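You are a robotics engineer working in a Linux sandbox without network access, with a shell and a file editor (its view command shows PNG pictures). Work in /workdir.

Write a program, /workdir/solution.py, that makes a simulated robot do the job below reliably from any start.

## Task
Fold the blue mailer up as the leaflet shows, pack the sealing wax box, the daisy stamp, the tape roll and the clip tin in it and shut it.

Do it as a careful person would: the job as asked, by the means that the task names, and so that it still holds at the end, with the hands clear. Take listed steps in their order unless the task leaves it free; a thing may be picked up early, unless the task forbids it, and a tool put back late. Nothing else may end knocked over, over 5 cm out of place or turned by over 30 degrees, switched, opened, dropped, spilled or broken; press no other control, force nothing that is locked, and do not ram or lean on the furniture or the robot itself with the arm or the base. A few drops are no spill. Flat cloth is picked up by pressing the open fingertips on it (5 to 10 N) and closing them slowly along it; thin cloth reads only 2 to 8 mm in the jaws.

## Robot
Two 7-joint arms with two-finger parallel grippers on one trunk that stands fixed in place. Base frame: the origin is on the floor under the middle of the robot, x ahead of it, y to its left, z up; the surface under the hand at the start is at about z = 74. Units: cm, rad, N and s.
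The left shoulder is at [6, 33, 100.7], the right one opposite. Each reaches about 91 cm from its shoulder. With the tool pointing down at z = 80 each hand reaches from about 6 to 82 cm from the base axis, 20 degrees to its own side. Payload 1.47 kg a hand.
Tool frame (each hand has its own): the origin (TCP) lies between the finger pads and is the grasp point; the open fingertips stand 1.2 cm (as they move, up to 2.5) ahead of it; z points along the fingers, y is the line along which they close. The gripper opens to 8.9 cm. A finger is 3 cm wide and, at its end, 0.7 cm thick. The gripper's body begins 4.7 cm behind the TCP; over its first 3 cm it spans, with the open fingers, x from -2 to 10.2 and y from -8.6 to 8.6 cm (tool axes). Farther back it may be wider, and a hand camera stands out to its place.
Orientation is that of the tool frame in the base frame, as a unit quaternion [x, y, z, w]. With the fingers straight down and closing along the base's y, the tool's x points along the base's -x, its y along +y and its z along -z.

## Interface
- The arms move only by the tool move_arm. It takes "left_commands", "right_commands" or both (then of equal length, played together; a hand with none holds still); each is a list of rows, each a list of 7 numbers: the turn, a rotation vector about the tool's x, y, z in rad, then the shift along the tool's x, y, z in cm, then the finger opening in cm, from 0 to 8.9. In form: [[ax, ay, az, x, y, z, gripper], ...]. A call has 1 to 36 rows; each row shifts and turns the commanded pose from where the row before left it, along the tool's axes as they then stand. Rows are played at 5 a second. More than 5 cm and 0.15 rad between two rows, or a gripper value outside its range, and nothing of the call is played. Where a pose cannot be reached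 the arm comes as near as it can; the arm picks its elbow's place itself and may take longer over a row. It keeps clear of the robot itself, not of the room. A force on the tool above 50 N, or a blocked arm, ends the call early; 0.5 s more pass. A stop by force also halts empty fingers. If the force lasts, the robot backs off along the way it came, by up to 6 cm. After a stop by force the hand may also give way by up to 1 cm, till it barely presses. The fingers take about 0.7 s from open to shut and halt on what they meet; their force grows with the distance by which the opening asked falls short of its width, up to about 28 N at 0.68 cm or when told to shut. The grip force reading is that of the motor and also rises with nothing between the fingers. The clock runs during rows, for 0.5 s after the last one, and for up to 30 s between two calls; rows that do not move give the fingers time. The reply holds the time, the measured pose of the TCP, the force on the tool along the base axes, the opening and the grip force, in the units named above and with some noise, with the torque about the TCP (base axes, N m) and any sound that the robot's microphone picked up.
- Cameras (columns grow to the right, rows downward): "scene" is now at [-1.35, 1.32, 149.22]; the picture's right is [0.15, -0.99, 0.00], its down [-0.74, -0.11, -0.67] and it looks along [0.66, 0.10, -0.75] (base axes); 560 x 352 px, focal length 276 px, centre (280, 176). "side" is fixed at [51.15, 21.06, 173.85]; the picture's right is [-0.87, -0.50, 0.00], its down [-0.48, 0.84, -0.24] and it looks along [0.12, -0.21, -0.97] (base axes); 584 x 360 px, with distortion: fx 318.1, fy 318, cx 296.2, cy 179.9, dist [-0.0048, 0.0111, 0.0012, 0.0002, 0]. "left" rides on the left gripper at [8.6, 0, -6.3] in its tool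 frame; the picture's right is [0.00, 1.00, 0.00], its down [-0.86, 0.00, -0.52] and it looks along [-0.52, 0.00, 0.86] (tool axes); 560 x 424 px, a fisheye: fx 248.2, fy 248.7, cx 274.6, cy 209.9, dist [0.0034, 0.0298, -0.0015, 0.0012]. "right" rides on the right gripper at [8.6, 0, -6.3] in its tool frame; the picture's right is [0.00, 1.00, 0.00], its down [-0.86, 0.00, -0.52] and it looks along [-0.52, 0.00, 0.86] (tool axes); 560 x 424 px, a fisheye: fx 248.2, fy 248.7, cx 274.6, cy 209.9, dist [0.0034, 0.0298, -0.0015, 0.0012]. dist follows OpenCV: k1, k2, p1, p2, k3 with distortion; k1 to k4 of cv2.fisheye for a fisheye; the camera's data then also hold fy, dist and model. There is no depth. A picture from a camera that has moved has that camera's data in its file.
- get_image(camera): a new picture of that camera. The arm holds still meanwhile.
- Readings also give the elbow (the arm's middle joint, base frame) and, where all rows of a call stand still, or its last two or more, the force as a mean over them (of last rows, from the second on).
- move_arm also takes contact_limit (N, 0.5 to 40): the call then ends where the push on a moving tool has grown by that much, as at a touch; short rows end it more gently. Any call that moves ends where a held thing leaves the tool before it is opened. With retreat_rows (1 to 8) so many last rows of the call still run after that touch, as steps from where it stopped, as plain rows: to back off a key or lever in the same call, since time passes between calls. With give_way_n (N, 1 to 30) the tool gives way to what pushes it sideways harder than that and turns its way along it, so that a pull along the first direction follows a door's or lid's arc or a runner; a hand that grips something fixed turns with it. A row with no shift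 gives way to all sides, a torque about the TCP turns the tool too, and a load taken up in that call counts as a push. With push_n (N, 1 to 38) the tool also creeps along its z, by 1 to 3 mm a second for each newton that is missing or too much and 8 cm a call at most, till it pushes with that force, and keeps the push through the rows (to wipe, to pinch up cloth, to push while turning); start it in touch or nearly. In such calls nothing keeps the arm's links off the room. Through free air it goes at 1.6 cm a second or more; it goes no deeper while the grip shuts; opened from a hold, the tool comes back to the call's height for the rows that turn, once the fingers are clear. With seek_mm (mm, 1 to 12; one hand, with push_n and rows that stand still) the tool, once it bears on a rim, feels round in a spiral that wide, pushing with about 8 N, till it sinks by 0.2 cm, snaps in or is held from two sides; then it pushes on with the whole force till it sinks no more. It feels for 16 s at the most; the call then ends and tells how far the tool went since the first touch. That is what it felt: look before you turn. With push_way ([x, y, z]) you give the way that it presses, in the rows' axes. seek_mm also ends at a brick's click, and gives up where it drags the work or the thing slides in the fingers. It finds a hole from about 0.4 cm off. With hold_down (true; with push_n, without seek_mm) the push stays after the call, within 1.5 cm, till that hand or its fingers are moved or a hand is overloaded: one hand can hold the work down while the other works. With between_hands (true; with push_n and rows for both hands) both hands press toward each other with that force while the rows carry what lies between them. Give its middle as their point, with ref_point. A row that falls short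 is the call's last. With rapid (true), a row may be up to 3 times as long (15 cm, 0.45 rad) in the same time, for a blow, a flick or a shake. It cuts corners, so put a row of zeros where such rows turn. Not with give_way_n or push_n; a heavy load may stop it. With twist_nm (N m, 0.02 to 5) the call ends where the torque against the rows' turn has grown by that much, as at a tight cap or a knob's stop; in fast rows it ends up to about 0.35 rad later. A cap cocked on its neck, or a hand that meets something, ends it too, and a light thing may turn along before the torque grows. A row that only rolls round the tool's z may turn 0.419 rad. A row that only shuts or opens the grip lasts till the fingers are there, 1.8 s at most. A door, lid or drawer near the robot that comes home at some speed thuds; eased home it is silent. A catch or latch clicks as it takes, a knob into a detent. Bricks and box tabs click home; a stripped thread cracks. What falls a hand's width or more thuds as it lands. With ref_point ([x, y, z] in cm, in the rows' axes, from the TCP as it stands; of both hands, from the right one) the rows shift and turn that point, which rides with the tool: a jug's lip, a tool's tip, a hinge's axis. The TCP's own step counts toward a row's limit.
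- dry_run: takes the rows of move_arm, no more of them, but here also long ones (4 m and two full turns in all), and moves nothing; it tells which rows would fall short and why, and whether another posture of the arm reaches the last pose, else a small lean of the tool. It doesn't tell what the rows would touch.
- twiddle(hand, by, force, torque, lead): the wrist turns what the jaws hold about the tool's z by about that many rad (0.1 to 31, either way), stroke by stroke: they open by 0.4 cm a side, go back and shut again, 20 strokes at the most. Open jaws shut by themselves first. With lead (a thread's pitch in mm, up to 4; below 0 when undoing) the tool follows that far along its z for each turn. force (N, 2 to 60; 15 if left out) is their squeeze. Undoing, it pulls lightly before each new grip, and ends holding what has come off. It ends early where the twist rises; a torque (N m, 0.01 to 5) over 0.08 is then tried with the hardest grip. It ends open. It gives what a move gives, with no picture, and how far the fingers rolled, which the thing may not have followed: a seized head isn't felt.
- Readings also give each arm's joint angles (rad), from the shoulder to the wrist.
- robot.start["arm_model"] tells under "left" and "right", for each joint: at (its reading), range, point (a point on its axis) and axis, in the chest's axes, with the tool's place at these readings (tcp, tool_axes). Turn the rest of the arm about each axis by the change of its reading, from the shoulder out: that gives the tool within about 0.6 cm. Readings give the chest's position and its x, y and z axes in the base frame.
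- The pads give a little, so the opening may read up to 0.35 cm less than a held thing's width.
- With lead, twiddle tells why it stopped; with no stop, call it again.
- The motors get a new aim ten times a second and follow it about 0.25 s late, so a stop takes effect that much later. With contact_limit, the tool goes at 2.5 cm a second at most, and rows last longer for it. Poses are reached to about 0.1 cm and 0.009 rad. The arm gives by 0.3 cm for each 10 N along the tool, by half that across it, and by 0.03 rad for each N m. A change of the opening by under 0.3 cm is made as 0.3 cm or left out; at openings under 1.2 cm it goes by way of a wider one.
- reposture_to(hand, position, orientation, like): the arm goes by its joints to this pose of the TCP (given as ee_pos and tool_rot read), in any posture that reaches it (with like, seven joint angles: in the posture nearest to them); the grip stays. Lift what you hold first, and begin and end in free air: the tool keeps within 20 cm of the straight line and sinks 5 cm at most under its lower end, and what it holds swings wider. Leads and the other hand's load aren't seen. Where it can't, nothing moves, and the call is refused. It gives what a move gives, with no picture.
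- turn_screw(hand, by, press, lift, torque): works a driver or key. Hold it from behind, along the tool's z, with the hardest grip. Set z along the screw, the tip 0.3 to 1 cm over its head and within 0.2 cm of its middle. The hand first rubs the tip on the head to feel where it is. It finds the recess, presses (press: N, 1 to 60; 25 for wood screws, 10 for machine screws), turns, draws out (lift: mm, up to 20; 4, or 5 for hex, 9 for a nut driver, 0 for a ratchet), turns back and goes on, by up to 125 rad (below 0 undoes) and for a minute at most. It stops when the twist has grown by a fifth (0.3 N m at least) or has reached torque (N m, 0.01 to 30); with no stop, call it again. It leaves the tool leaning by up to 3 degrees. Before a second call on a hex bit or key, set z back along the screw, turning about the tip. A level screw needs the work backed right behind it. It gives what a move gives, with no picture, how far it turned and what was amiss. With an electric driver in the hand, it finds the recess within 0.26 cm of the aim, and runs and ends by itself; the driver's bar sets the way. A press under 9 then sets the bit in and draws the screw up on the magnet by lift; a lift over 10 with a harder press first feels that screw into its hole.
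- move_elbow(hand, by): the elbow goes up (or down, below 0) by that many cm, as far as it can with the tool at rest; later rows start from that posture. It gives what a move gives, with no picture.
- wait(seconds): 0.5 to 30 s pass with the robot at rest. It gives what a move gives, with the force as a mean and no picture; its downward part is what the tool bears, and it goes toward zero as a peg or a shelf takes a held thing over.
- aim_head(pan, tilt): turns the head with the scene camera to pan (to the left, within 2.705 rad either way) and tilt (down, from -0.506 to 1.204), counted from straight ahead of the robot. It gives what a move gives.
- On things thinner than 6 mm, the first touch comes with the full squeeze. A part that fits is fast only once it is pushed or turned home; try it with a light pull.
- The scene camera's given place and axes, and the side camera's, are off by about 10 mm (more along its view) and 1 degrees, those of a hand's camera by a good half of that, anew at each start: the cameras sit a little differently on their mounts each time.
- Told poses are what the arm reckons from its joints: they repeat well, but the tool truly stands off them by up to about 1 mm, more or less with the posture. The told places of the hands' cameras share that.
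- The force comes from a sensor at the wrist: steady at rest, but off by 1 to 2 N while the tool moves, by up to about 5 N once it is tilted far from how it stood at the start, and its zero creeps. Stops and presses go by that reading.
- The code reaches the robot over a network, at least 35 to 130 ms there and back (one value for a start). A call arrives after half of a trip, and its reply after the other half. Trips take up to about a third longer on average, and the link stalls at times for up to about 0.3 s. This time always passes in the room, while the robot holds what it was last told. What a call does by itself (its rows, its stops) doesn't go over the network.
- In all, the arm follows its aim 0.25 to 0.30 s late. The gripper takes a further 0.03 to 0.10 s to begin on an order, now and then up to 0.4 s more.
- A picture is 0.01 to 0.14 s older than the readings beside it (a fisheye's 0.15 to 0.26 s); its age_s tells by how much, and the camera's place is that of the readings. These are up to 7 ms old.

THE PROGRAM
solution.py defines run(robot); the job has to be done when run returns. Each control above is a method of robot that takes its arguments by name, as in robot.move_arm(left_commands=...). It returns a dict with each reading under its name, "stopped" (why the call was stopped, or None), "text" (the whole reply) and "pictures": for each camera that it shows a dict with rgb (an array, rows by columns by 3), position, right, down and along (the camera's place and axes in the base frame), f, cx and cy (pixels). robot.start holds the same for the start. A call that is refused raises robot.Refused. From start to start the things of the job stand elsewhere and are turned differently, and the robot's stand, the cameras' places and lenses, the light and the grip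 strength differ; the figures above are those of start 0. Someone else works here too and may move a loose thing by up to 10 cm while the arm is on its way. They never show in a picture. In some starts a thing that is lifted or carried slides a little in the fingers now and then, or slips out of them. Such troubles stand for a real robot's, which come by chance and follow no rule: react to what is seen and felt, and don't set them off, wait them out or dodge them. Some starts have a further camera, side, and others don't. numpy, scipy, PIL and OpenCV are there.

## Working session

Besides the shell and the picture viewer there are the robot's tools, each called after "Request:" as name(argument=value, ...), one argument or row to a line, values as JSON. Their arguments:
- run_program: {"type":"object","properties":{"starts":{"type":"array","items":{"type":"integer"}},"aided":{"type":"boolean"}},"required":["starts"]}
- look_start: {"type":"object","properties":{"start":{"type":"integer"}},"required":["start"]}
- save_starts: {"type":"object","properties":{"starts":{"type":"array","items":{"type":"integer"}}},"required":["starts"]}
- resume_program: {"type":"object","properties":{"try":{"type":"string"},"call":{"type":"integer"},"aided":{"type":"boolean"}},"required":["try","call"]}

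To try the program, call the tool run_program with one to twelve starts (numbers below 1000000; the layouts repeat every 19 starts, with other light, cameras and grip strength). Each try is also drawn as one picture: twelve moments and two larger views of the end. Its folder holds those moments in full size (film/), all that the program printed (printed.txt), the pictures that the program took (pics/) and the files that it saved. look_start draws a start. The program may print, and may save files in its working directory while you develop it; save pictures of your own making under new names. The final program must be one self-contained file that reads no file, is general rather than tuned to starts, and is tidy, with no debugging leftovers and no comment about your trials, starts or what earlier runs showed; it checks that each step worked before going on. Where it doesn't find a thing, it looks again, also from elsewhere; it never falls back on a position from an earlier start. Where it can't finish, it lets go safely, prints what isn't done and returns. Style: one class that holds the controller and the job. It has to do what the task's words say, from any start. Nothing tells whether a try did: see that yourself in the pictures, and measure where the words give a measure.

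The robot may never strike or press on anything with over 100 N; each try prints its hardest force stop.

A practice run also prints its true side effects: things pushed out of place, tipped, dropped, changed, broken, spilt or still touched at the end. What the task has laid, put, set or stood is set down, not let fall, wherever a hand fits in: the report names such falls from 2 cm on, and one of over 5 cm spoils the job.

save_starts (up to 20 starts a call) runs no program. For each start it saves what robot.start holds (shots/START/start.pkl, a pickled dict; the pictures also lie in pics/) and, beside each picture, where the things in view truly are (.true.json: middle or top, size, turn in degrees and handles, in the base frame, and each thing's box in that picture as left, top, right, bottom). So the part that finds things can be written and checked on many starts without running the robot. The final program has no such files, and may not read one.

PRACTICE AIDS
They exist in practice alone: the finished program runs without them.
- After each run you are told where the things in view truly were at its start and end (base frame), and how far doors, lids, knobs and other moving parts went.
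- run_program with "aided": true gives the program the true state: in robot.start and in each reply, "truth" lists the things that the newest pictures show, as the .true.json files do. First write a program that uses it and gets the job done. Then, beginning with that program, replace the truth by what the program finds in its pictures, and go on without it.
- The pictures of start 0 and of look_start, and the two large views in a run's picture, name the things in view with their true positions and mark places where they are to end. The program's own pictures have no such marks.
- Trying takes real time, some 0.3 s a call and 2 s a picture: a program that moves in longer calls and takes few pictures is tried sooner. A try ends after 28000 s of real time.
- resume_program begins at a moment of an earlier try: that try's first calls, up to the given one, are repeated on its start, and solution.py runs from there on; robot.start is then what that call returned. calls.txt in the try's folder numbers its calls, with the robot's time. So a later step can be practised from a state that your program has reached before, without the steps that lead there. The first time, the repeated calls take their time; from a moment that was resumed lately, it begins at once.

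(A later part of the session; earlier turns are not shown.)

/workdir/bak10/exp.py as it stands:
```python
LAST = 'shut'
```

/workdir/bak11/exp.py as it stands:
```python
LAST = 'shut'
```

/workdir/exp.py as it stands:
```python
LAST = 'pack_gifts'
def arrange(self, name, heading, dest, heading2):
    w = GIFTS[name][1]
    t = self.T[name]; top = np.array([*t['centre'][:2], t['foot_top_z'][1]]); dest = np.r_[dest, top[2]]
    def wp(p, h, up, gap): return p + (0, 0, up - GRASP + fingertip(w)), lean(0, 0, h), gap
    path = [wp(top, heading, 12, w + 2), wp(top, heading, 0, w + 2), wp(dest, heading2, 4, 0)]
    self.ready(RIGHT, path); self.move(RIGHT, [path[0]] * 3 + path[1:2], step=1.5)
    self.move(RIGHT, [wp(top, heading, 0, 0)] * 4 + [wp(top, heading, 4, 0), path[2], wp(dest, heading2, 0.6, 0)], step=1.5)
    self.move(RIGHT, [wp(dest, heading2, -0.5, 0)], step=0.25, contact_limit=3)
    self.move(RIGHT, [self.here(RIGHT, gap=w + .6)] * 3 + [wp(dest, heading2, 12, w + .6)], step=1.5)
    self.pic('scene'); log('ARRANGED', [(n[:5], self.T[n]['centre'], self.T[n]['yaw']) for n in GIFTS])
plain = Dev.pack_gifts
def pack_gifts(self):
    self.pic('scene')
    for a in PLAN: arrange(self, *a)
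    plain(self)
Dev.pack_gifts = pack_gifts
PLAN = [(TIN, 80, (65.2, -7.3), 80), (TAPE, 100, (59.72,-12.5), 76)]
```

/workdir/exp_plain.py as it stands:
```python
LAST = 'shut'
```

```bash
cd /workdir && cut -c1-190 runs/072_start116/log.txt | grep -a "^plan\|gifts\|NONE\|STOP\|set_down\|!!" | grep -av ready | head -50; cp exp_plain.py exp.py; ./final; awk 'length>130{print FILENAME": "FNR}' solution.py; python3 -m pyflakes solution.py 2>&1 | head; wc -l solution.py
```

```text
== pack_gifts after call 195
   !! stopped in row 5 (right hand): the force on the tool changed by as much as was asked; the commanded pose now lies on the row's line, as far along as the tool got []
   !! stopped in row 5 (right hand): the force on the tool changed by as much as was asked; the commanded pose now lies on the row's line, as far along as the tool got []
plan seali None
plan seali None
plan seali None
plan daisy ('[0.1 -0.0 0.0]', array([-109.5 ,   12.  ,    4.86]))
#231 set_down: R[-2.2 -0.4 3.8] F[-0.3 -0.0 0.8] g3.01 | [0.1 -0.2 0.1] y0 t0  <daisy tool[-0.1 -0.0 2.5] t0>
#232 set_down: R[-2.3 -0.3 1.2] F[-0.1 -0.0 0.8] g3.01 | [0.1 -0.2 0.1] y0 t0  <daisy tool[-0.1 -0.1 2.4] t0>
   !! stopped in row 13 (right hand): the force on the tool changed by as much as was asked; the commanded pose now lies on the row's line, as far along as the tool got []
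#233 set_down: R[-2.0 -0.4 8.9] F[-0.1 -0.0 0.0] g3.47 | [0.1 -0.2 0.1] y0 t0 
plan tape  ('[0.0 0.0 0.0]', array([70. , 12. ,  6.1]))
#253 set_down: R[-2.1 4.0 3.6] F[-0.3 0.1 0.3] g4.19 | [0.2 -0.2 0.1] y0 t0  <tape  tool[0.0 0.0 2.3] t0>
#254 set_down: R[-2.0 4.1 1.7] F[-0.4 -0.0 1.3] g4.19 | [0.2 -0.2 0.1] y0 t0  <tape  tool[0.0 -0.1 2.3] t0>
   !! stopped in row 11 (right hand): the force on the tool changed by as much as was asked; the commanded pose now lies on the row's line, as far along as the tool got []
#255 set_down: R[-2.2 4.1 8.7] F[-0.1 0.1 0.1] g4.61 | [0.2 -0.2 0.1] y0 t0  <tape  [52.0 19.6 75.2] t0>
plan clip  ('[0.0 0.0 0.0]', array([180. ,  12. ,   6.3]))
#275 set_down: R[2.6 2.1 3.7] F[-0.2 0.1 0.7] g4.28 | [0.1 -0.2 0.1] y0 t0  <clip  tool[-0.2 -0.1 2.5] t0>
#276 set_down: R[2.6 2.2 1.3] F[-0.1 0.1 0.8] g4.28 | [0.1 -0.2 0.1] y0 t0  <clip  tool[-0.2 -0.0 2.5] t0>
   !! stopped in row 12 (right hand): the force on the tool changed by as much as was asked; the commanded pose now lies on the row's line, as far along as the tool got []
#277 set_down: R[2.5 2.2 8.6] F[-0.1 0.5 0.6] g4.75 | [0.1 -0.2 0.1] y0 t0 
plan seali ('[0.0 0.0 0.0]', array([163.5,  12. ,   5.2]))
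#297 set_down: R[0.5 -4.4 3.6] F[-0.2 0.1 0.4] g3.11 | [0.1 -0.2 0.1] y0 t0  <seali tool[-0.1 -0.1 2.3] t0>
#298 set_down: R[0.6 -4.5 1.5] F[-0.1 0.2 0.7] g3.11 | [0.1 -0.2 0.1] y0 t0  <seali tool[-0.1 -0.0 2.3] t0>
   !! stopped in row 11 (right hand): the force on the tool changed by as much as was asked; the commanded pose now lies on the row's line, as far along as the tool got []
#299 set_down: R[0.5 -4.6 8.7] F[0.0 0.0 0.4] g3.73 | [0.1 -0.2 0.1] y0 t0  <seali [54.7 11.1 75.2] t0>
gifts [('seali', '[0.5 -4.3 1.2]', 179, 0), ('daisy', '[-2.4 -0.2 1.3]', 2, 0), ('tape ', '[-2.2 4.2 1.2]', 164, 0), ('clip ', '[2.7 2.4 1.2]', 93, 0)]
python3.13: No module named pyflakes
1364 solution.py
```

```bash
cd /workdir && mkdir -p bak13 && cp *.py mk final bak13/ && tail -5 solution.py
```

```text
        print('The mailer is folded, packed and shut.')


def run(robot):
    MailerJob(robot).run()
```

Request:
run_program(
  starts=[124,125,126,127,128,129,130,131,132,133,134,135],
)

```text
start 124: the program ran to its end; ended at 720 s after 368 calls; force stops 0; side effects: none; picture: runs/073_start124/film.png
truly, at the start (base frame, cm): blue mailer middle [63.9, 24.8, 74.1], turned -93.0 degrees; sealing wax box middle [68.3, -6.2, 75.4], turned -4.0 degrees; blue mailer inside top [64.3, 24.8, 74.2], turned -93.0 degrees; daisy stamp middle [57.8, -14.1, 75.5], turned -97.0 degrees; tape roll middle [57.8, -6.1, 75.4], turned -90.0 degrees; clip tin middle [68.8, -14.2, 75.4], turned -75.0 degrees; blue mailer front wall middle [55.5, 25.3, 74.1], turned to 0.0 degrees (shut 90.0, open 0.0); blue mailer right front ear middle [55.0, 14.0, 74.1], turned to -0.0 degrees (shut 90.0, open 0.0); blue mailer left front ear middle [56.3, 36.5, 74.1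], turned to -0.0 degrees (shut 90.0, open 0.0); blue mailer right outer wall middle [63.3, 12.9, 74.1], turned to -0.0 degrees (shut 90.0, open 0.0); blue mailer right wall top middle [63.1, 9.8, 74.1], turned to 0.0 degrees (shut 90.0, open 0.0); blue mailer left outer wall middle [64.6, 36.7, 74.1], turned to -0.0 degrees (shut 90.0, open 0.0); blue mailer right inner wall middle [62.9, 6.8, 74.1], turned to 0.0 degrees (shut 90.0, open 0.0); blue mailer left wall top middle [64.8, 39.8, 74.1], turned to 0.0 degrees (shut 90.0, open 0.0); gift tray middle [63.8, -10.2, 74.6], turned -90.0 degrees; blue mailer back wall middle [72.4, 24.3, 74.1], turned to -0.0 degrees (shut 90.0, open 0.0)
truly, at the end (base frame, cm): blue mailer middle [56.7, 17.3, 74.1], turned -90.0 degrees; sealing wax box middle [57.1, 12.8, 75.2], turned 1.0 degrees; blue mailer inside top [57.1, 17.3, 74.2], turned -90.0 degrees; daisy stamp middle [54.4, 17.0, 75.3], turned 0.0 degrees; tape roll middle [54.5, 21.7, 75.2], turned -100.0 degrees; clip tin middle [59.3, 19.7, 75.2], turned -78.0 degrees; blue mailer left wall top middle [56.8, 26.2, 79.8], turned to 88.0 degrees (shut 90.0, open 0.0); blue mailer right wall top middle [56.6, 8.4, 79.8], turned to 89.2 degrees (shut 90.0, open 0.0); blue mailer left lid wing middle [56.7, 25.4, 77.5], turned to 94.5 degrees (shut 90.0, open 0.0); blue mailer left front ear middle [53.6, 26.2, 76.8], turned to 89.5 degrees (shut 90.0, open 0.0); blue mailer right lid wing middle [56.6, 9.3, 77.5], turned to 95.8 degrees (shut 90.0, open 0.0); blue mailer left outer wall middle [56.8, 26.4, 77.0], turned to 89.5 degrees (shut 90.0, open 0.0); blue mailer right outer wall middle [56.6, 8.2, 77.0], turned to 89.6 degrees (shut 90.0, open 0.0);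 blue mailer left inner wall middle [56.8, 25.9, 77.0], turned to 91.5 degrees (shut 90.0, open 0.0); blue mailer right inner wall middle [56.6, 8.7, 77.0], turned to 91.0 degrees (shut 90.0, open 0.0); blue mailer left back ear middle [59.9, 26.1, 76.8], turned to 89.5 degrees (shut 90.0, open 0.0)
truly, parts that move: blue mailer front wall turns from 90 (shut) to 0 (open) degrees: 0 at the start, 0 to 159.4 on the way, 89.5 at the end; blue mailer right front ear turns from 90 (shut) to 0 (open) degrees: -0 at the start, -64.9 to 162 on the way, 89.5 at the end; blue mailer left front ear turns from 90 (shut) to 0 (open) degrees: -0 at the start, -64.9 to 165.3 on the way, 89.5 at the end; blue mailer right outer wall turns from 90 (shut) to 0 (open) degrees: -0 at the start, -0 to 90.4 on the way, 89.6 at the end; blue mailer right wall top turns from 90 (shut) to 0 (open) degrees: 0 at the start, 0 to 102.6 on the way, 89.2 at the end; blue mailer left outer wall turns from 90 (shut) to 0 (open) degrees: -0 at the start, -0 to 90.4 on the way, 89.5 at the end; blue mailer right inner wall turns from 90 (shut) to 0 (open) degrees: 0 at the start, 0 to 104.6 on the way, 91 at the end; blue mailer left wall top turns from 90 (shut) to 0 (open) degrees: 0 at the start, 0 to 102.7 on the way, 88 at the end
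The mailer is folded, packed and shut.

start 125: the program ran to its end; ended at 690 s after 358 calls; force stops 0; side effects: none; picture: runs/073_start125/film.png
truly, at the start (base frame, cm): blue mailer middle [59.6, 23.1, 74.1], turned -89.0 degrees; sealing wax box middle [67.8, -23.2, 75.4], turned -95.0 degrees; blue mailer inside top [60.0, 23.1, 74.2], turned -89.0 degrees; daisy stamp middle [60.0, -12.6, 75.5], turned 172.0 degrees; tape roll middle [68.0, -12.7, 75.4], turned 179.0 degrees; clip tin middle [59.8, -23.6, 75.4], turned -166.0 degrees; blue mailer front wall middle [51.1, 22.9, 74.1], turned to 0.0 degrees (shut 90.0, open 0.0); blue mailer left front ear middle [51.0, 34.2, 74.1], turned to -0.0 degrees (shut 90.0, open 0.0); blue mailer right front ear middle [51.5, 11.6, 74.1], turned to -0.0 degrees (shut 90.0, open 0.0); blue mailer left outer wall middle [59.3, 35.0, 74.1], turned to -0.0 degrees (shut 90.0, open 0.0); blue mailer right outer wall middle [59.8, 11.1, 74.1], turned to -0.0 degrees (shut 90.0, open 0.0); blue mailer left wall top middle [59.2, 38.1, 74.1], turned to 0.0 degrees (shut 90.0, open 0.0); blue mailer right wall top middle [59.9, 8.1, 74.1], turned to 0.0 degrees (shut 90.0, open 0.0); blue mailer back wall middle [68.0, 23.3, 74.1], turned to -0.0 degrees (shut 90.0, open 0.0); blue mailer left inner wall middle [59.2, 41.1, 74.1], turned to 0.0 degrees (shut 90.0, open 0.0); blue mailer right inner wall middle [59.9, 5.0, 74.1], turned to 0.0 degrees (shut 90.0, open 0.0)
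truly, at the end (base frame, cm): blue mailer middle [57.0, 14.5, 74.1], turned -90.0 degrees; sealing wax box middle [57.2, 9.8, 75.2], turned 2.0 degrees; blue mailer inside top [57.4, 14.5, 74.2], turned -90.0 degrees; daisy stamp middle [54.9, 13.7, 75.3], turned -178.0 degrees; tape roll middle [54.7, 18.5, 75.2], turned -179.0 degrees; clip tin middle [59.6, 16.7, 75.2], turned -121.0 degrees; blue mailer left wall top middle [57.1, 23.4, 79.8], turned to 88.1 degrees (shut 90.0, open 0.0); blue mailer right wall top middle [57.0, 5.6, 79.8], turned to 90.4 degrees (shut 90.0, open 0.0); blue mailer left front ear middle [53.9, 23.4, 76.8], turned to 89.5 degrees (shut 90.0, open 0.0); blue mailer left lid wing middle [57.0, 22.5, 77.5], turned to 95.7 degrees (shut 90.0, open 0.0); blue mailer left outer wall middle [57.1, 23.6, 77.0], turned to 89.5 degrees (shut 90.0, open 0.0); blue mailer right front ear middle [53.9, 5.6, 76.8], turned to 89.5 degrees (shut 90.0, open 0.0); blue mailer right lid wing middle [57.0, 6.4, 77.5], turned to 95.0 degrees (shut 90.0, open 0.0); blue mailer left inner wall middle [57.1, 23.1, 77.0], turned to 91.4 degrees (shut 90.0, open 0.0); blue mailer right outer wall middle [57.0, 5.4, 77.0], turned to 89.6 degrees (shut 90.0, open 0.0); blue mailer right inner wall middle [57.0, 5.9, 77.0], turned to 89.7 degrees (shut 90.0, open 0.0)
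truly, parts that move: blue mailer front wall turns from 90 (shut) to 0 (open) degrees: 0 at the start, 0 to 159.7 on the way, 89.4 at the end; blue mailer left front ear turns from 90 (shut) to 0 (open) degrees: -0 at the start, -66.9 to 163.7 on the way, 89.5 at the end; blue mailer right front ear turns from 90 (shut) to 0 (open) degrees: -0 at the start, -66.9 to 159.7 on the way, 89.5 at the end; blue mailer left outer wall turns from 90 (shut) to 0 (open) degrees: -0 at the start, -0 to 90.4 on the way, 89.5 at the end; blue mailer right outer wall turns from 90 (shut) to 0 (open) degrees: -0 at the start, -0 to 90.4 on the way, 89.6 at the end; blue mailer left wall top turns from 90 (shut) to 0 (open) degrees: 0 at the start, 0 to 103.1 on the way, 88.1 at the end; blue mailer right wall top turns from 90 (shut) to 0 (open) degrees: 0 at the start, 0 to 102.6 on the way, 90.4 at the end; blue mailer back wall turns from 90 (shut) to 0 (open) degrees: -0 at the start, -0 to 157.5 on the way, 90.7 at the end
The mailer is folded, packed and shut.

start 126: the program ran to its end; ended at 696 s after 349 calls; force stops 0; side effects: none; picture: runs/073_start126/film.png
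truly, at the start (base frame, cm): blue mailer middle [59.0, 17.5, 74.1], turned -72.0 degrees; sealing wax box middle [56.3, -18.9, 75.4], turned 168.0 degrees; blue mailer inside top [59.4, 17.7, 74.2], turned -72.0 degrees; daisy stamp middle [67.8, -12.3, 75.5], turned 75.0 degrees; tape roll middle [66.7, -20.3, 75.4], turned 82.0 degrees; clip tin middle [56.9, -10.9, 75.4], turned 97.0 degrees; blue mailer left front ear middle [47.6, 25.7, 74.1], turned to -0.0 degrees (shut 90.0, open 0.0); blue mailer front wall middle [51.0, 14.9, 74.1], turned to 0.0 degrees (shut 90.0, open 0.0); blue mailer left outer wall middle [55.3, 28.9, 74.1], turned to -0.0 degrees (shut 90.0, open 0.0); blue mailer left wall top middle [54.3, 31.8, 74.1], turned to 0.0 degrees (shut 90.0, open 0.0); blue mailer left inner wall middle [53.4, 34.7, 74.1], turned to 0.0 degrees (shut 90.0, open 0.0); blue mailer left back ear middle [63.4, 30.9, 74.1], turned to 0.0 degrees (shut 90.0, open 0.0); gift tray middle [61.3, -15.5, 74.6], turned 82.0 degrees; blue mailer back wall middle [67.0, 20.2, 74.1], turned to -0.0 degrees (shut 90.0, open 0.0); blue mailer right front ear middle [54.6, 4.2, 74.1], turned to -0.0 degrees (shut 90.0, open 0.0); blue mailer right outer wall middle [62.7, 6.2, 74.1], turned to -0.0 degrees (shut 90.0, open 0.0)
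truly, at the end (base frame, cm): blue mailer middle [57.1, 15.3, 74.1], turned -90.0 degrees; sealing wax box middle [57.6, 10.8, 75.2], turned -179.0 degrees; blue mailer inside top [57.5, 15.3, 74.2], turned -90.0 degrees; daisy stamp middle [55.0, 14.9, 75.3], turned -179.0 degrees; tape roll middle [54.9, 19.5, 75.2], turned 81.0 degrees; clip tin middle [59.6, 17.6, 75.2], turned 98.0 degrees; blue mailer left wall top middle [57.1, 24.1, 79.8], turned to 89.6 degrees (shut 90.0, open 0.0); blue mailer right wall top middle [57.1, 6.4, 79.8], turned to 88.5 degrees (shut 90.0, open 0.0); blue mailer left lid wing middle [57.0, 23.4, 77.5], turned to 93.3 degrees (shut 90.0, open 0.0); blue mailer left front ear middle [53.9, 24.1, 76.8], turned to 89.5 degrees (shut 90.0, open 0.0); blue mailer left outer wall middle [57.1, 24.4, 77.0], turned to 89.6 degrees (shut 90.0, open 0.0); blue mailer right front ear middle [54.0, 6.4, 76.8], turned to 89.5 degrees (shut 90.0, open 0.0); blue mailer right lid wing middle [57.1, 7.2, 77.5], turned to 94.8 degrees (shut 90.0, open 0.0); blue mailer left inner wall middle [57.1, 23.9, 77.0], turned to 90.4 degrees (shut 90.0, open 0.0); blue mailer right outer wall middle [57.1, 6.2, 77.0], turned to 89.6 degrees (shut 90.0, open 0.0); blue mailer right inner wall middle [57.1, 6.6, 77.0], turned to 91.7 degrees (shut 90.0, open 0.0)
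truly, parts that move: blue mailer left front ear turns from 90 (shut) to 0 (open) degrees: -0 at the start, -64.6 to 166.2 on the way, 89.5 at the end; blue mailer front wall turns from 90 (shut) to 0 (open) degrees: 0 at the start, 0 to 159.1 on the way, 89.5 at the end; blue mailer left outer wall turns from 90 (shut) to 0 (open) degrees: -0 at the start, -0 to 89.8 on the way, 89.6 at the end; blue mailer left wall top turns from 90 (shut) to 0 (open) degrees: 0 at the start, 0 to 100.8 on the way, 89.6 at the end; blue mailer left inner wall turns from 90 (shut) to 0 (open) degrees: 0 at the start, -0.1 to 106.8 on the way, 90.4 at the end; blue mailer left back ear turns from 90 (shut) to 0 (open) degrees: 0 at the start, -28.2 to 158.4 on the way, 89.5 at the end; blue mailer back wall turns from 90 (shut) to 0 (open) degrees: -0 at the start, -0 to 157.2 on the way, 90.7 at the end; blue mailer right front ear turns from 90 (shut) to 0 (open) degrees: -0 at the start, -64.6 to 163.1 on the way, 89.5 at the end
The mailer is folded, packed and shut.

start 127: the program ran to its end; ended at 721 s after 359 calls; force stops 0; side effects: none; picture: runs/073_start127/film.png
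truly, at the start (base frame, cm): blue mailer middle [61.1, 18.7, 74.1], turned -75.0 degrees; sealing wax box middle [66.9, -27.0, 75.4], turned -86.0 degrees; blue mailer inside top [61.5, 18.8, 74.2], turned -75.0 degrees; daisy stamp middle [57.5, -17.7, 75.5], turned -179.0 degrees; tape roll middle [65.4, -16.6, 75.4], turned -172.0 degrees; clip tin middle [59.0, -28.6, 75.4], turned -157.0 degrees; blue mailer front wall middle [53.0, 16.5, 74.1], turned to 0.0 degrees (shut 90.0, open 0.0); blue mailer left front ear middle [50.1, 27.5, 74.1], turned to -0.0 degrees (shut 90.0, open 0.0); blue mailer left outer wall middle [58.0, 30.3, 74.1], turned to -0.0 degrees (shut 90.0, open 0.0); blue mailer left wall top middle [57.2, 33.2, 74.1], turned to 0.0 degrees (shut 90.0, open 0.0); blue mailer back wall middle [69.3, 20.9, 74.1], turned to -0.0 degrees (shut 90.0, open 0.0); blue mailer left inner wall middle [56.4, 36.2, 74.1], turned to 0.0 degrees (shut 90.0, open 0.0); blue mailer left back ear middle [66.2, 31.8, 74.1], turned to 0.0 degrees (shut 90.0, open 0.0); blue mailer right front ear middle [56.0, 5.7, 74.1], turned to -0.0 degrees (shut 90.0, open 0.0); blue mailer right outer wall middle [64.2, 7.2, 74.1], turned to -0.0 degrees (shut 90.0, open 0.0); blue mailer right wall top middle [65.0, 4.2, 74.1], turned to 0.0 degrees (shut 90.0, open 0.0)
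truly, at the end (base frame, cm): blue mailer middle [56.8, 9.9, 74.1], turned -90.0 degrees; sealing wax box middle [57.1, 5.4, 75.2], turned 1.0 degrees; blue mailer inside top [57.2, 9.9, 74.2], turned -90.0 degrees; daisy stamp middle [55.0, 9.3, 75.3], turned -179.0 degrees; tape roll middle [55.0, 14.2, 75.2], turned -174.0 degrees; clip tin middle [59.7, 12.0, 75.2], turned -157.0 degrees; blue mailer right wall top middle [56.8, 1.0, 79.8], turned to 89.1 degrees (shut 90.0, open 0.0); blue mailer left wall top middle [56.9, 18.8, 79.8], turned to 89.3 degrees (shut 90.0, open 0.0); blue mailer right lid wing middle [56.8, 1.8, 77.5], turned to 93.8 degrees (shut 90.0, open 0.0); blue mailer right front ear middle [53.6, 1.0, 76.8], turned to 89.5 degrees (shut 90.0, open 0.0); blue mailer left lid wing middle [56.8, 18.0, 77.5], turned to 94.6 degrees (shut 90.0, open 0.0); blue mailer left front ear middle [53.7, 18.8, 76.8], turned to 89.5 degrees (shut 90.0, open 0.0); blue mailer right outer wall middle [56.8, 0.8, 77.0], turned to 89.5 degrees (shut 90.0, open 0.0); blue mailer left outer wall middle [56.9, 19.0, 77.0], turned to 89.6 degrees (shut 90.0, open 0.0); blue mailer right inner wall middle [56.8, 1.3, 77.0], turned to 90.4 degrees (shut 90.0, open 0.0); blue mailer left inner wall middle [56.9, 18.5, 77.0], turned to 90.7 degrees (shut 90.0, open 0.0)
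truly, parts that move: blue mailer front wall turns from 90 (shut) to 0 (open) degrees: 0 at the start, 0 to 159.8 on the way, 89.4 at the end; blue mailer left front ear turns from 90 (shut) to 0 (open) degrees: -0 at the start, -67.2 to 168.2 on the way, 89.5 at the end; blue mailer left outer wall turns from 90 (shut) to 0 (open) degrees: -0 at the start, -0 to 90.4 on the way, 89.6 at the end; blue mailer left wall top turns from 90 (shut) to 0 (open) degrees: 0 at the start, 0 to 102.6 on the way, 89.3 at the end; blue mailer back wall turns from 90 (shut) to 0 (open) degrees: -0 at the start, -0.1 to 158.7 on the way, 90.7 at the end; blue mailer left inner wall turns from 90 (shut) to 0 (open) degrees: 0 at the start, -0.1 to 107.2 on the way, 90.7 at the end; blue mailer left back ear turns from 90 (shut) to 0 (open) degrees: 0 at the start, -31.5 to 156.5 on the way, 89.5 at the end; blue mailer right front ear turns from 90 (shut) to 0 (open) degrees: -0 at the start, -67.2 to 168.6 on the way, 89.5 at the end
The mailer is folded, packed and shut.

start 128: the program ran to its end; ended at 714 s after 359 calls; force stops 0; side effects: none; picture: runs/073_start128/film.png
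truly, at the start (base frame, cm): blue mailer middle [63.0, 30.3, 74.1], turned -101.0 degrees; sealing wax box middle [75.1, -4.2, 75.4], turned -14.0 degrees; blue mailer inside top [63.4, 30.2, 74.2], turned -101.0 degrees; daisy stamp middle [63.4, -10.3, 75.5], turned -107.0 degrees; tape roll middle [64.8, -2.4, 75.4], turned -100.0 degrees; clip tin middle [74.3, -12.2, 75.4], turned -85.0 degrees; blue mailer right front ear middle [52.7, 20.8, 74.1], turned to -0.0 degrees (shut 90.0, open 0.0); blue mailer front wall middle [54.8, 32.0, 74.1], turned to 0.0 degrees (shut 90.0, open 0.0); blue mailer right outer wall middle [60.7, 18.6, 74.1], turned to -0.0 degrees (shut 90.0, open 0.0); blue mailer right wall top middle [60.1, 15.6, 74.1], turned to 0.0 degrees (shut 90.0, open 0.0); blue mailer right inner wall middle [59.5, 12.6, 74.1], turned to 0.0 degrees (shut 90.0, open 0.0); blue mailer left front ear middle [57.1, 43.0, 74.1], turned to -0.0 degrees (shut 90.0, open 0.0); blue mailer right back ear middle [68.9, 17.6, 74.1], turned to 0.0 degrees (shut 90.0, open 0.0)
truly, at the end (base frame, cm): blue mailer middle [56.8, 20.2, 74.1], turned -90.0 degrees; sealing wax box middle [57.2, 15.8, 75.2], turned 1.0 degrees; blue mailer inside top [57.2, 20.2, 74.2], turned -90.0 degrees; daisy stamp middle [54.8, 19.6, 75.3], turned 2.0 degrees; tape roll middle [54.5, 24.4, 75.2], turned -103.0 degrees; clip tin middle [59.3, 22.5, 75.2], turned -85.0 degrees; blue mailer left wall top middle [56.8, 29.1, 79.8], turned to 90.4 degrees (shut 90.0, open 0.0); blue mailer right wall top middle [56.7, 11.3, 79.8], turned to 88.4 degrees (shut 90.0, open 0.0); blue mailer left lid wing middle [56.7, 28.3, 77.5], turned to 94.3 degrees (shut 90.0, open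 0.0); blue mailer left front ear middle [53.6, 29.1, 76.8], turned to 89.5 degrees (shut 90.0, open 0.0); blue mailer right lid wing middle [56.7, 12.1, 77.5], turned to 93.6 degrees (shut 90.0, open 0.0); blue mailer right front ear middle [53.6, 11.4, 76.8], turned to 89.5 degrees (shut 90.0, open 0.0); blue mailer left outer wall middle [56.8, 29.3, 77.0], turned to 89.6 degrees (shut 90.0, open 0.0); blue mailer right outer wall middle [56.7, 11.1, 77.0], turned to 89.6 degrees (shut 90.0, open 0.0); blue mailer left inner wall middle [56.8, 28.8, 77.0], turned to 89.7 degrees (shut 90.0, open 0.0); blue mailer right inner wall middle [56.7, 11.6, 77.0], turned to 91.7 degrees (shut 90.0, open 0.0)
truly, parts that move: blue mailer right front ear turns from 90 (shut) to 0 (open) degrees: -0 at the start, -64.6 to 161.3 on the way, 89.5 at the end; blue mailer front wall turns from 90 (shut) to 0 (open) degrees: 0 at the start, 0 to 159.5 on the way, 89.5 at the end; blue mailer right outer wall turns from 90 (shut) to 0 (open) degrees: -0 at the start, -0 to 90.4 on the way, 89.6 at the end; blue mailer right wall top turns from 90 (shut) to 0 (open) degrees: 0 at the start, 0 to 102.9 on the way, 88.4 at the end; blue mailer right inner wall turns from 90 (shut) to 0 (open) degrees: 0 at the start, 0 to 98.2 on the way, 91.7 at the end; blue mailer left front ear turns from 90 (shut) to 0 (open) degrees: -0 at the start, -64.6 to 163.9 on the way, 89.5 at the end; blue mailer right back ear turns from 90 (shut) to 0 (open) degrees: 0 at the start, -55 to 157.7 on the way, 89.5 at the end; blue mailer left outer wall turns from 90 (shut) to 0 (open) degrees: -0 at the start, -0 to 90.1 on the way, 89.6 at the end
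The mailer is folded, packed and shut.

start 129: the program ran to its end; ended at 238 s after 115 calls; force stops 0; side effects: none; picture: runs/073_start129/film.png
truly, at the start (base frame, cm): blue mailer middle [62.1, 28.8, 74.1], turned -80.0 degrees; sealing wax box middle [77.6, -8.6, 75.4], turned -24.0 degrees; blue mailer inside top [62.5, 28.8, 74.2], turned -80.0 degrees; daisy stamp middle [64.9, -12.5, 75.5], turned -117.0 degrees; tape roll middle [67.7, -5.0, 75.4], turned -110.0 degrees; clip tin middle [75.3, -16.3, 75.4], turned -95.0 degrees; blue mailer right front ear middle [56.0, 16.1, 74.1], turned to -0.0 degrees (shut 90.0, open 0.0); blue mailer front wall middle [53.8, 27.2, 74.1], turned to 0.0 degrees (shut 90.0, open 0.0); blue mailer right outer wall middle [64.2, 17.0, 74.1], turned to -0.0 degrees (shut 90.0, open 0.0); blue mailer right wall top middle [64.8, 14.0, 74.1], turned to 0.0 degrees (shut 90.0, open 0.0); blue mailer left front ear middle [51.9, 38.4, 74.1], turned to -0.0 degrees (shut 90.0, open 0.0); blue mailer right inner wall middle [65.3, 11.0, 74.1], turned to 0.0 degrees (shut 90.0, open 0.0); blue mailer left outer wall middle [59.9, 40.5, 74.1], turned to -0.0 degrees (shut 90.0, open 0.0); blue mailer right back ear middle [72.3, 19.1, 74.1], turned to 0.0 degrees (shut 90.0, open 0.0); blue mailer back wall middle [70.4, 30.3, 74.1], turned to -0.0 degrees (shut 90.0, open 0.0); blue mailer left wall top middle [59.4, 43.5, 74.1], turned to 0.0 degrees (shut 90.0, open 0.0)
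truly, at the end (base frame, cm): blue mailer middle [56.3, 27.1, 74.1], turned -94.0 degrees; sealing wax box middle [77.6, -8.6, 75.4], turned -24.0 degrees; blue mailer inside top [56.7, 27.1, 74.2], turned -94.0 degrees; daisy stamp middle [64.9, -12.5, 75.5], turned -117.0 degrees; tape roll middle [67.7, -5.0, 75.4], turned -110.0 degrees; clip tin middle [75.3, -16.3, 75.4], turned -95.0 degrees; blue mailer left lid wing middle [66.1, 36.8, 84.8], turned to 0.1 degrees (shut 90.0, open 0.0); blue mailer tuck flap middle [68.9, 26.2, 91.8], turned to -0.0 degrees (shut 90.0, open 0.0); blue mailer lid middle [65.3, 26.4, 84.6], turned to -18.1 degrees (shut 90.0, open 0.0); blue mailer back wall middle [62.4, 26.7, 76.9], turned to 81.2 degrees (shut 90.0, open 0.0); blue mailer front wall middle [50.8, 27.5, 76.9], turned to 90.8 degrees (shut 90.0, open 0.0); blue mailer left back ear middle [64.3, 37.6, 76.6], turned to -27.4 degrees (shut 90.0, open 0.0); blue mailer left front ear middle [50.5, 38.6, 76.8], turned to -27.6 degrees (shut 90.0, open 0.0); blue mailer right lid wing middle [64.5, 16.1, 84.8], turned to 1.3 degrees (shut 90.0, open 0.0); blue mailer left outer wall middle [57.2, 39.0, 74.1], turned to 0.0 degrees (shut 90.0, open 0.0); blue mailer left wall top middle [57.5, 42.1, 74.1], turned to 0.2 degrees (shut 90.0, open 0.0)
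truly, parts that move: blue mailer right front ear turns from 90 (shut) to 0 (open) degrees: -0 at the start, -54.7 to -0 on the way, -27.6 at the end; blue mailer front wall turns from 90 (shut) to 0 (open) degrees: 0 at the start, 0 to 156.4 on the way, 90.8 at the end; blue mailer right outer wall turns from 90 (shut) to 0 (open) degrees: -0 at the start, -0 to 0.5 on the way, 0.1 at the end; blue mailer right wall top turns from 90 (shut) to 0 (open) degrees: 0 at the start, 0 to 0.1 on the way, 0.1 at the end; blue mailer left front ear turns from 90 (shut) to 0 (open) degrees: -0 at the start, -54.7 to -0 on the way, -27.6 at the end; blue mailer right inner wall turns from 90 (shut) to 0 (open) degrees: 0 at the start, 0 to 0 on the way, -0 at the end; blue mailer left outer wall turns from 90 (shut) to 0 (open) degrees: -0 at the start, -0 to 0.5 on the way, 0 at the end; blue mailer right back ear turns from 90 (shut) to 0 (open) degrees: 0 at the start, -53.9 to 0 on the way, -23.1 at the end
Stopped: the right arm found no way to its next place. Not done: the right ears, squaring the walls, the right side, the left ears, the left side, packing, the lid's wings, creasing the lid, the tuck flap, shutting the lid.

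start 130: the program ran to its end; ended at 697 s after 359 calls; force stops 0; side effects: none; picture: runs/073_start130/film.png
truly, at the start (base frame, cm): blue mailer middle [59.2, 17.1, 74.1], turned -72.0 degrees; sealing wax box middle [71.5, -12.0, 75.4], turned 0.0 degrees; blue mailer inside top [59.6, 17.3, 74.2], turned -72.0 degrees; daisy stamp middle [61.7, -20.8, 75.5], turned -93.0 degrees; tape roll middle [61.1, -12.8, 75.4], turned -86.0 degrees; clip tin middle [72.6, -19.9, 75.4], turned -71.0 degrees; blue mailer left front ear middle [47.8, 25.2, 74.1], turned to -0.0 degrees (shut 90.0, open 0.0); blue mailer front wall middle [51.2, 14.5, 74.1], turned to 0.0 degrees (shut 90.0, open 0.0); blue mailer left outer wall middle [55.4, 28.5, 74.1], turned to -0.0 degrees (shut 90.0, open 0.0); blue mailer left wall top middle [54.4, 31.4, 74.1], turned to 0.0 degrees (shut 90.0, open 0.0); blue mailer right front ear middle [54.9, 3.8, 74.1], turned to -0.0 degrees (shut 90.0, open 0.0); blue mailer left inner wall middle [53.5, 34.3, 74.1], turned to 0.0 degrees (shut 90.0, open 0.0); blue mailer right outer wall middle [63.0, 5.8, 74.1], turned to -0.0 degrees (shut 90.0, open 0.0); blue mailer left back ear middle [63.5, 30.5, 74.1], turned to 0.0 degrees (shut 90.0, open 0.0); blue mailer back wall middle [67.2, 19.8, 74.1], turned to -0.0 degrees (shut 90.0, open 0.0); blue mailer right wall top middle [64.0, 2.9, 74.1], turned to 0.0 degrees (shut 90.0, open 0.0)
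truly, at the end (base frame, cm): blue mailer middle [57.0, 15.1, 74.1], turned -91.0 degrees; sealing wax box middle [57.4, 10.7, 75.2], turned 1.0 degrees; blue mailer inside top [57.4, 15.1, 74.2], turned -91.0 degrees; daisy stamp middle [55.0, 14.5, 75.3], turned 1.0 degrees; tape roll middle [54.8, 19.4, 75.2], turned -85.0 degrees; clip tin middle [60.0, 17.2, 75.2], turned -69.0 degrees; blue mailer right wall top middle [56.9, 6.3, 79.8], turned to 88.9 degrees (shut 90.0, open 0.0); blue mailer left wall top middle [57.1, 24.0, 79.8], turned to 88.1 degrees (shut 90.0, open 0.0); blue mailer left lid wing middle [57.0, 23.2, 77.5], turned to 93.5 degrees (shut 90.0, open 0.0); blue mailer left front ear middle [53.9, 24.0, 76.8], turned to 89.5 degrees (shut 90.0, open 0.0); blue mailer right lid wing middle [56.8, 7.0, 77.5], turned to 94.5 degrees (shut 90.0, open 0.0); blue mailer right front ear middle [53.7, 6.3, 76.8], turned to 89.5 degrees (shut 90.0, open 0.0); blue mailer right outer wall middle [56.9, 6.0, 77.0], turned to 89.6 degrees (shut 90.0, open 0.0); blue mailer left outer wall middle [57.1, 24.2, 77.0], turned to 89.5 degrees (shut 90.0, open 0.0); blue mailer right inner wall middle [56.9, 6.5, 77.0], turned to 91.2 degrees (shut 90.0, open 0.0); blue mailer left inner wall middle [57.1, 23.7, 77.0], turned to 91.3 degrees (shut 90.0, open 0.0)
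truly, parts that move: blue mailer left front ear turns from 90 (shut) to 0 (open) degrees: -0 at the start, -66.6 to 166.9 on the way, 89.5 at the end; blue mailer front wall turns from 90 (shut) to 0 (open) degrees: 0 at the start, 0 to 159.6 on the way, 89.5 at the end; blue mailer left outer wall turns from 90 (shut) to 0 (open) degrees: -0 at the start, -0 to 90.4 on the way, 89.5 at the end; blue mailer left wall top turns from 90 (shut) to 0 (open) degrees: 0 at the start, 0 to 103 on the way, 88.1 at the end; blue mailer right front ear turns from 90 (shut) to 0 (open) degrees: -0 at the start, -66.6 to 161.1 on the way, 89.5 at the end; blue mailer left inner wall turns from 90 (shut) to 0 (open) degrees: 0 at the start, -0.1 to 97.7 on the way, 91.3 at the end; blue mailer right outer wall turns from 90 (shut) to 0 (open) degrees: -0 at the start, -0 to 90.4 on the way, 89.6 at the end; blue mailer left back ear turns from 90 (shut) to 0 (open) degrees: 0 at the start, -27.6 to 158.5 on the way, 89.5 at the end
The mailer is folded, packed and shut.

start 131: the program ran to its end; ended at 725 s after 374 calls; force stops 0; side effects: none; picture: runs/073_start131/film.png
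truly, at the start (base frame, cm): blue mailer middle [60.5, 23.2, 74.1], turned -60.0 degrees; sealing wax box middle [66.9, -16.2, 75.4], turned -82.0 degrees; blue mailer inside top [60.9, 23.4, 74.2], turned -60.0 degrees; daisy stamp middle [56.9, -7.6, 75.5], turned -175.0 degrees; tape roll middle [64.8, -5.9, 75.4], turned -168.0 degrees; clip tin middle [59.2, -18.3, 75.4], turned -153.0 degrees; gift tray middle [62.1, -12.6, 74.6], turned -168.0 degrees; blue mailer left front ear middle [47.6, 28.8, 74.1], turned to -0.0 degrees (shut 90.0, open 0.0); yellow t-shirt middle [87.9, -27.3, 77.2], its own corners (two of the hem, then the upper outer ends) [[87.5, -19.4, 74.1], [88.3, -26.6, 74.1], [78.1, -32.3, 74.1], [95.6, -21.9, 74.1]], the middle of its top edge [85.7, -35.7, 74.5], 20% lying open; blue mailer front wall middle [53.2, 19.0, 74.1], turned to 0.0 degrees (shut 90.0, open 0.0); blue mailer left outer wall middle [54.5, 33.5, 74.1], turned to -0.0 degrees (shut 90.0, open 0.0); blue mailer left wall top middle [52.9, 36.2, 74.1], turned to 0.0 degrees (shut 90.0, open 0.0); blue mailer left inner wall middle [51.4, 38.8, 74.1], turned to 0.0 degrees (shut 90.0, open 0.0); blue mailer right front ear middle [59.1, 9.3, 74.1], turned to -0.0 degrees (shut 90.0, open 0.0); blue mailer right inner wall middle [69.6, 7.6, 74.1], turned to 0.0 degrees (shut 90.0, open 0.0); blue mailer right wall top middle [68.1, 10.3, 74.1], turned to 0.0 degrees (shut 90.0, open 0.0)
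truly, at the end (base frame, cm): blue mailer middle [57.2, 15.3, 74.1], turned -89.0 degrees; sealing wax box middle [57.9, 10.7, 75.2], turned 1.0 degrees; blue mailer inside top [57.6, 15.3, 74.2], turned -89.0 degrees; daisy stamp middle [55.0, 14.7, 75.3], turned -178.0 degrees; tape roll middle [54.8, 19.5, 75.2], turned 144.0 degrees; clip tin middle [59.8, 17.5, 75.2], turned -153.0 degrees; blue mailer left wall top middle [57.1, 24.2, 79.8], turned to 89.0 degrees (shut 90.0, open 0.0); blue mailer right wall top middle [57.3, 6.4, 79.8], turned to 88.8 degrees (shut 90.0, open 0.0); blue mailer left front ear middle [54.0, 24.1, 76.8], turned to 89.5 degrees (shut 90.0, open 0.0); blue mailer left lid wing middle [57.1, 23.4, 77.5], turned to 95.0 degrees (shut 90.0, open 0.0); blue mailer right front ear middle [54.2, 6.4, 76.8], turned to 89.5 degrees (shut 90.0, open 0.0); blue mailer right lid wing middle [57.3, 7.2, 77.5], turned to 93.3 degrees (shut 90.0, open 0.0); blue mailer left outer wall middle [57.1, 24.4, 77.0], turned to 89.6 degrees (shut 90.0, open 0.0); blue mailer right outer wall middle [57.4, 6.2, 77.0], turned to 89.6 degrees (shut 90.0, open 0.0); blue mailer left inner wall middle [57.1, 23.9, 77.0], turned to 90.9 degrees (shut 90.0, open 0.0); blue mailer right inner wall middle [57.3, 6.7, 77.0], turned to 91.3 degrees (shut 90.0, open 0.0)
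truly, parts that move: blue mailer left front ear turns from 90 (shut) to 0 (open) degrees: -0 at the start, -58 to 163.2 on the way, 89.5 at the end; blue mailer front wall turns from 90 (shut) to 0 (open) degrees: 0 at the start, 0 to 157.2 on the way, 89.4 at the end; blue mailer left outer wall turns from 90 (shut) to 0 (open) degrees: -0 at the start, -0 to 90.4 on the way, 89.6 at the end; blue mailer left wall top turns from 90 (shut) to 0 (open) degrees: 0 at the start, 0 to 102.7 on the way, 89 at the end; blue mailer left inner wall turns from 90 (shut) to 0 (open) degrees: 0 at the start, 0 to 96.5 on the way, 90.9 at the end; blue mailer right front ear turns from 90 (shut) to 0 (open) degrees: -0 at the start, -58 to 158.2 on the way, 89.5 at the end; blue mailer right inner wall turns from 90 (shut) to 0 (open) degrees: 0 at the start, 0 to 105.4 on the way, 91.3 at the end; blue mailer right wall top turns from 90 (shut) to 0 (open) degrees: 0 at the start, 0 to 102.7 on the way, 88.8 at the end
The mailer is folded, packed and shut.

start 132: the program ran to its end; ended at 730 s after 369 calls; force stops 0; side effects: none; picture: runs/073_start132/film.png
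truly, at the start (base frame, cm): blue mailer middle [62.0, 23.6, 74.1], turned -93.0 degrees; sealing wax box middle [58.8, -11.4, 75.4], turned 163.0 degrees; blue mailer inside top [62.4, 23.6, 74.2], turned -93.0 degrees; daisy stamp middle [70.8, -6.0, 75.5], turned 70.0 degrees; tape roll middle [69.1, -13.8, 75.4], turned 77.0 degrees; clip tin middle [60.1, -3.5, 75.4], turned 92.0 degrees; blue mailer front wall middle [53.6, 24.0, 74.1], turned to 0.0 degrees (shut 90.0, open 0.0); blue mailer left front ear middle [54.3, 35.3, 74.1], turned to -0.0 degrees (shut 90.0, open 0.0); blue mailer right front ear middle [53.2, 12.7, 74.1], turned to -0.0 degrees (shut 90.0, open 0.0); blue mailer left outer wall middle [62.6, 35.5, 74.1], turned to -0.0 degrees (shut 90.0, open 0.0); blue mailer left wall top middle [62.7, 38.6, 74.1], turned to 0.0 degrees (shut 90.0, open 0.0); blue mailer right outer wall middle [61.5, 11.7, 74.1], turned to -0.0 degrees (shut 90.0, open 0.0); blue mailer left inner wall middle [62.8, 41.7, 74.1], turned to 0.0 degrees (shut 90.0, open 0.0); blue mailer right wall top middle [61.3, 8.6, 74.1], turned to 0.0 degrees (shut 90.0, open 0.0); blue mailer back wall middle [70.5, 23.2, 74.1], turned to -0.0 degrees (shut 90.0, open 0.0); blue mailer left back ear middle [70.8, 34.5, 74.1], turned to 0.0 degrees (shut 90.0, open 0.0)
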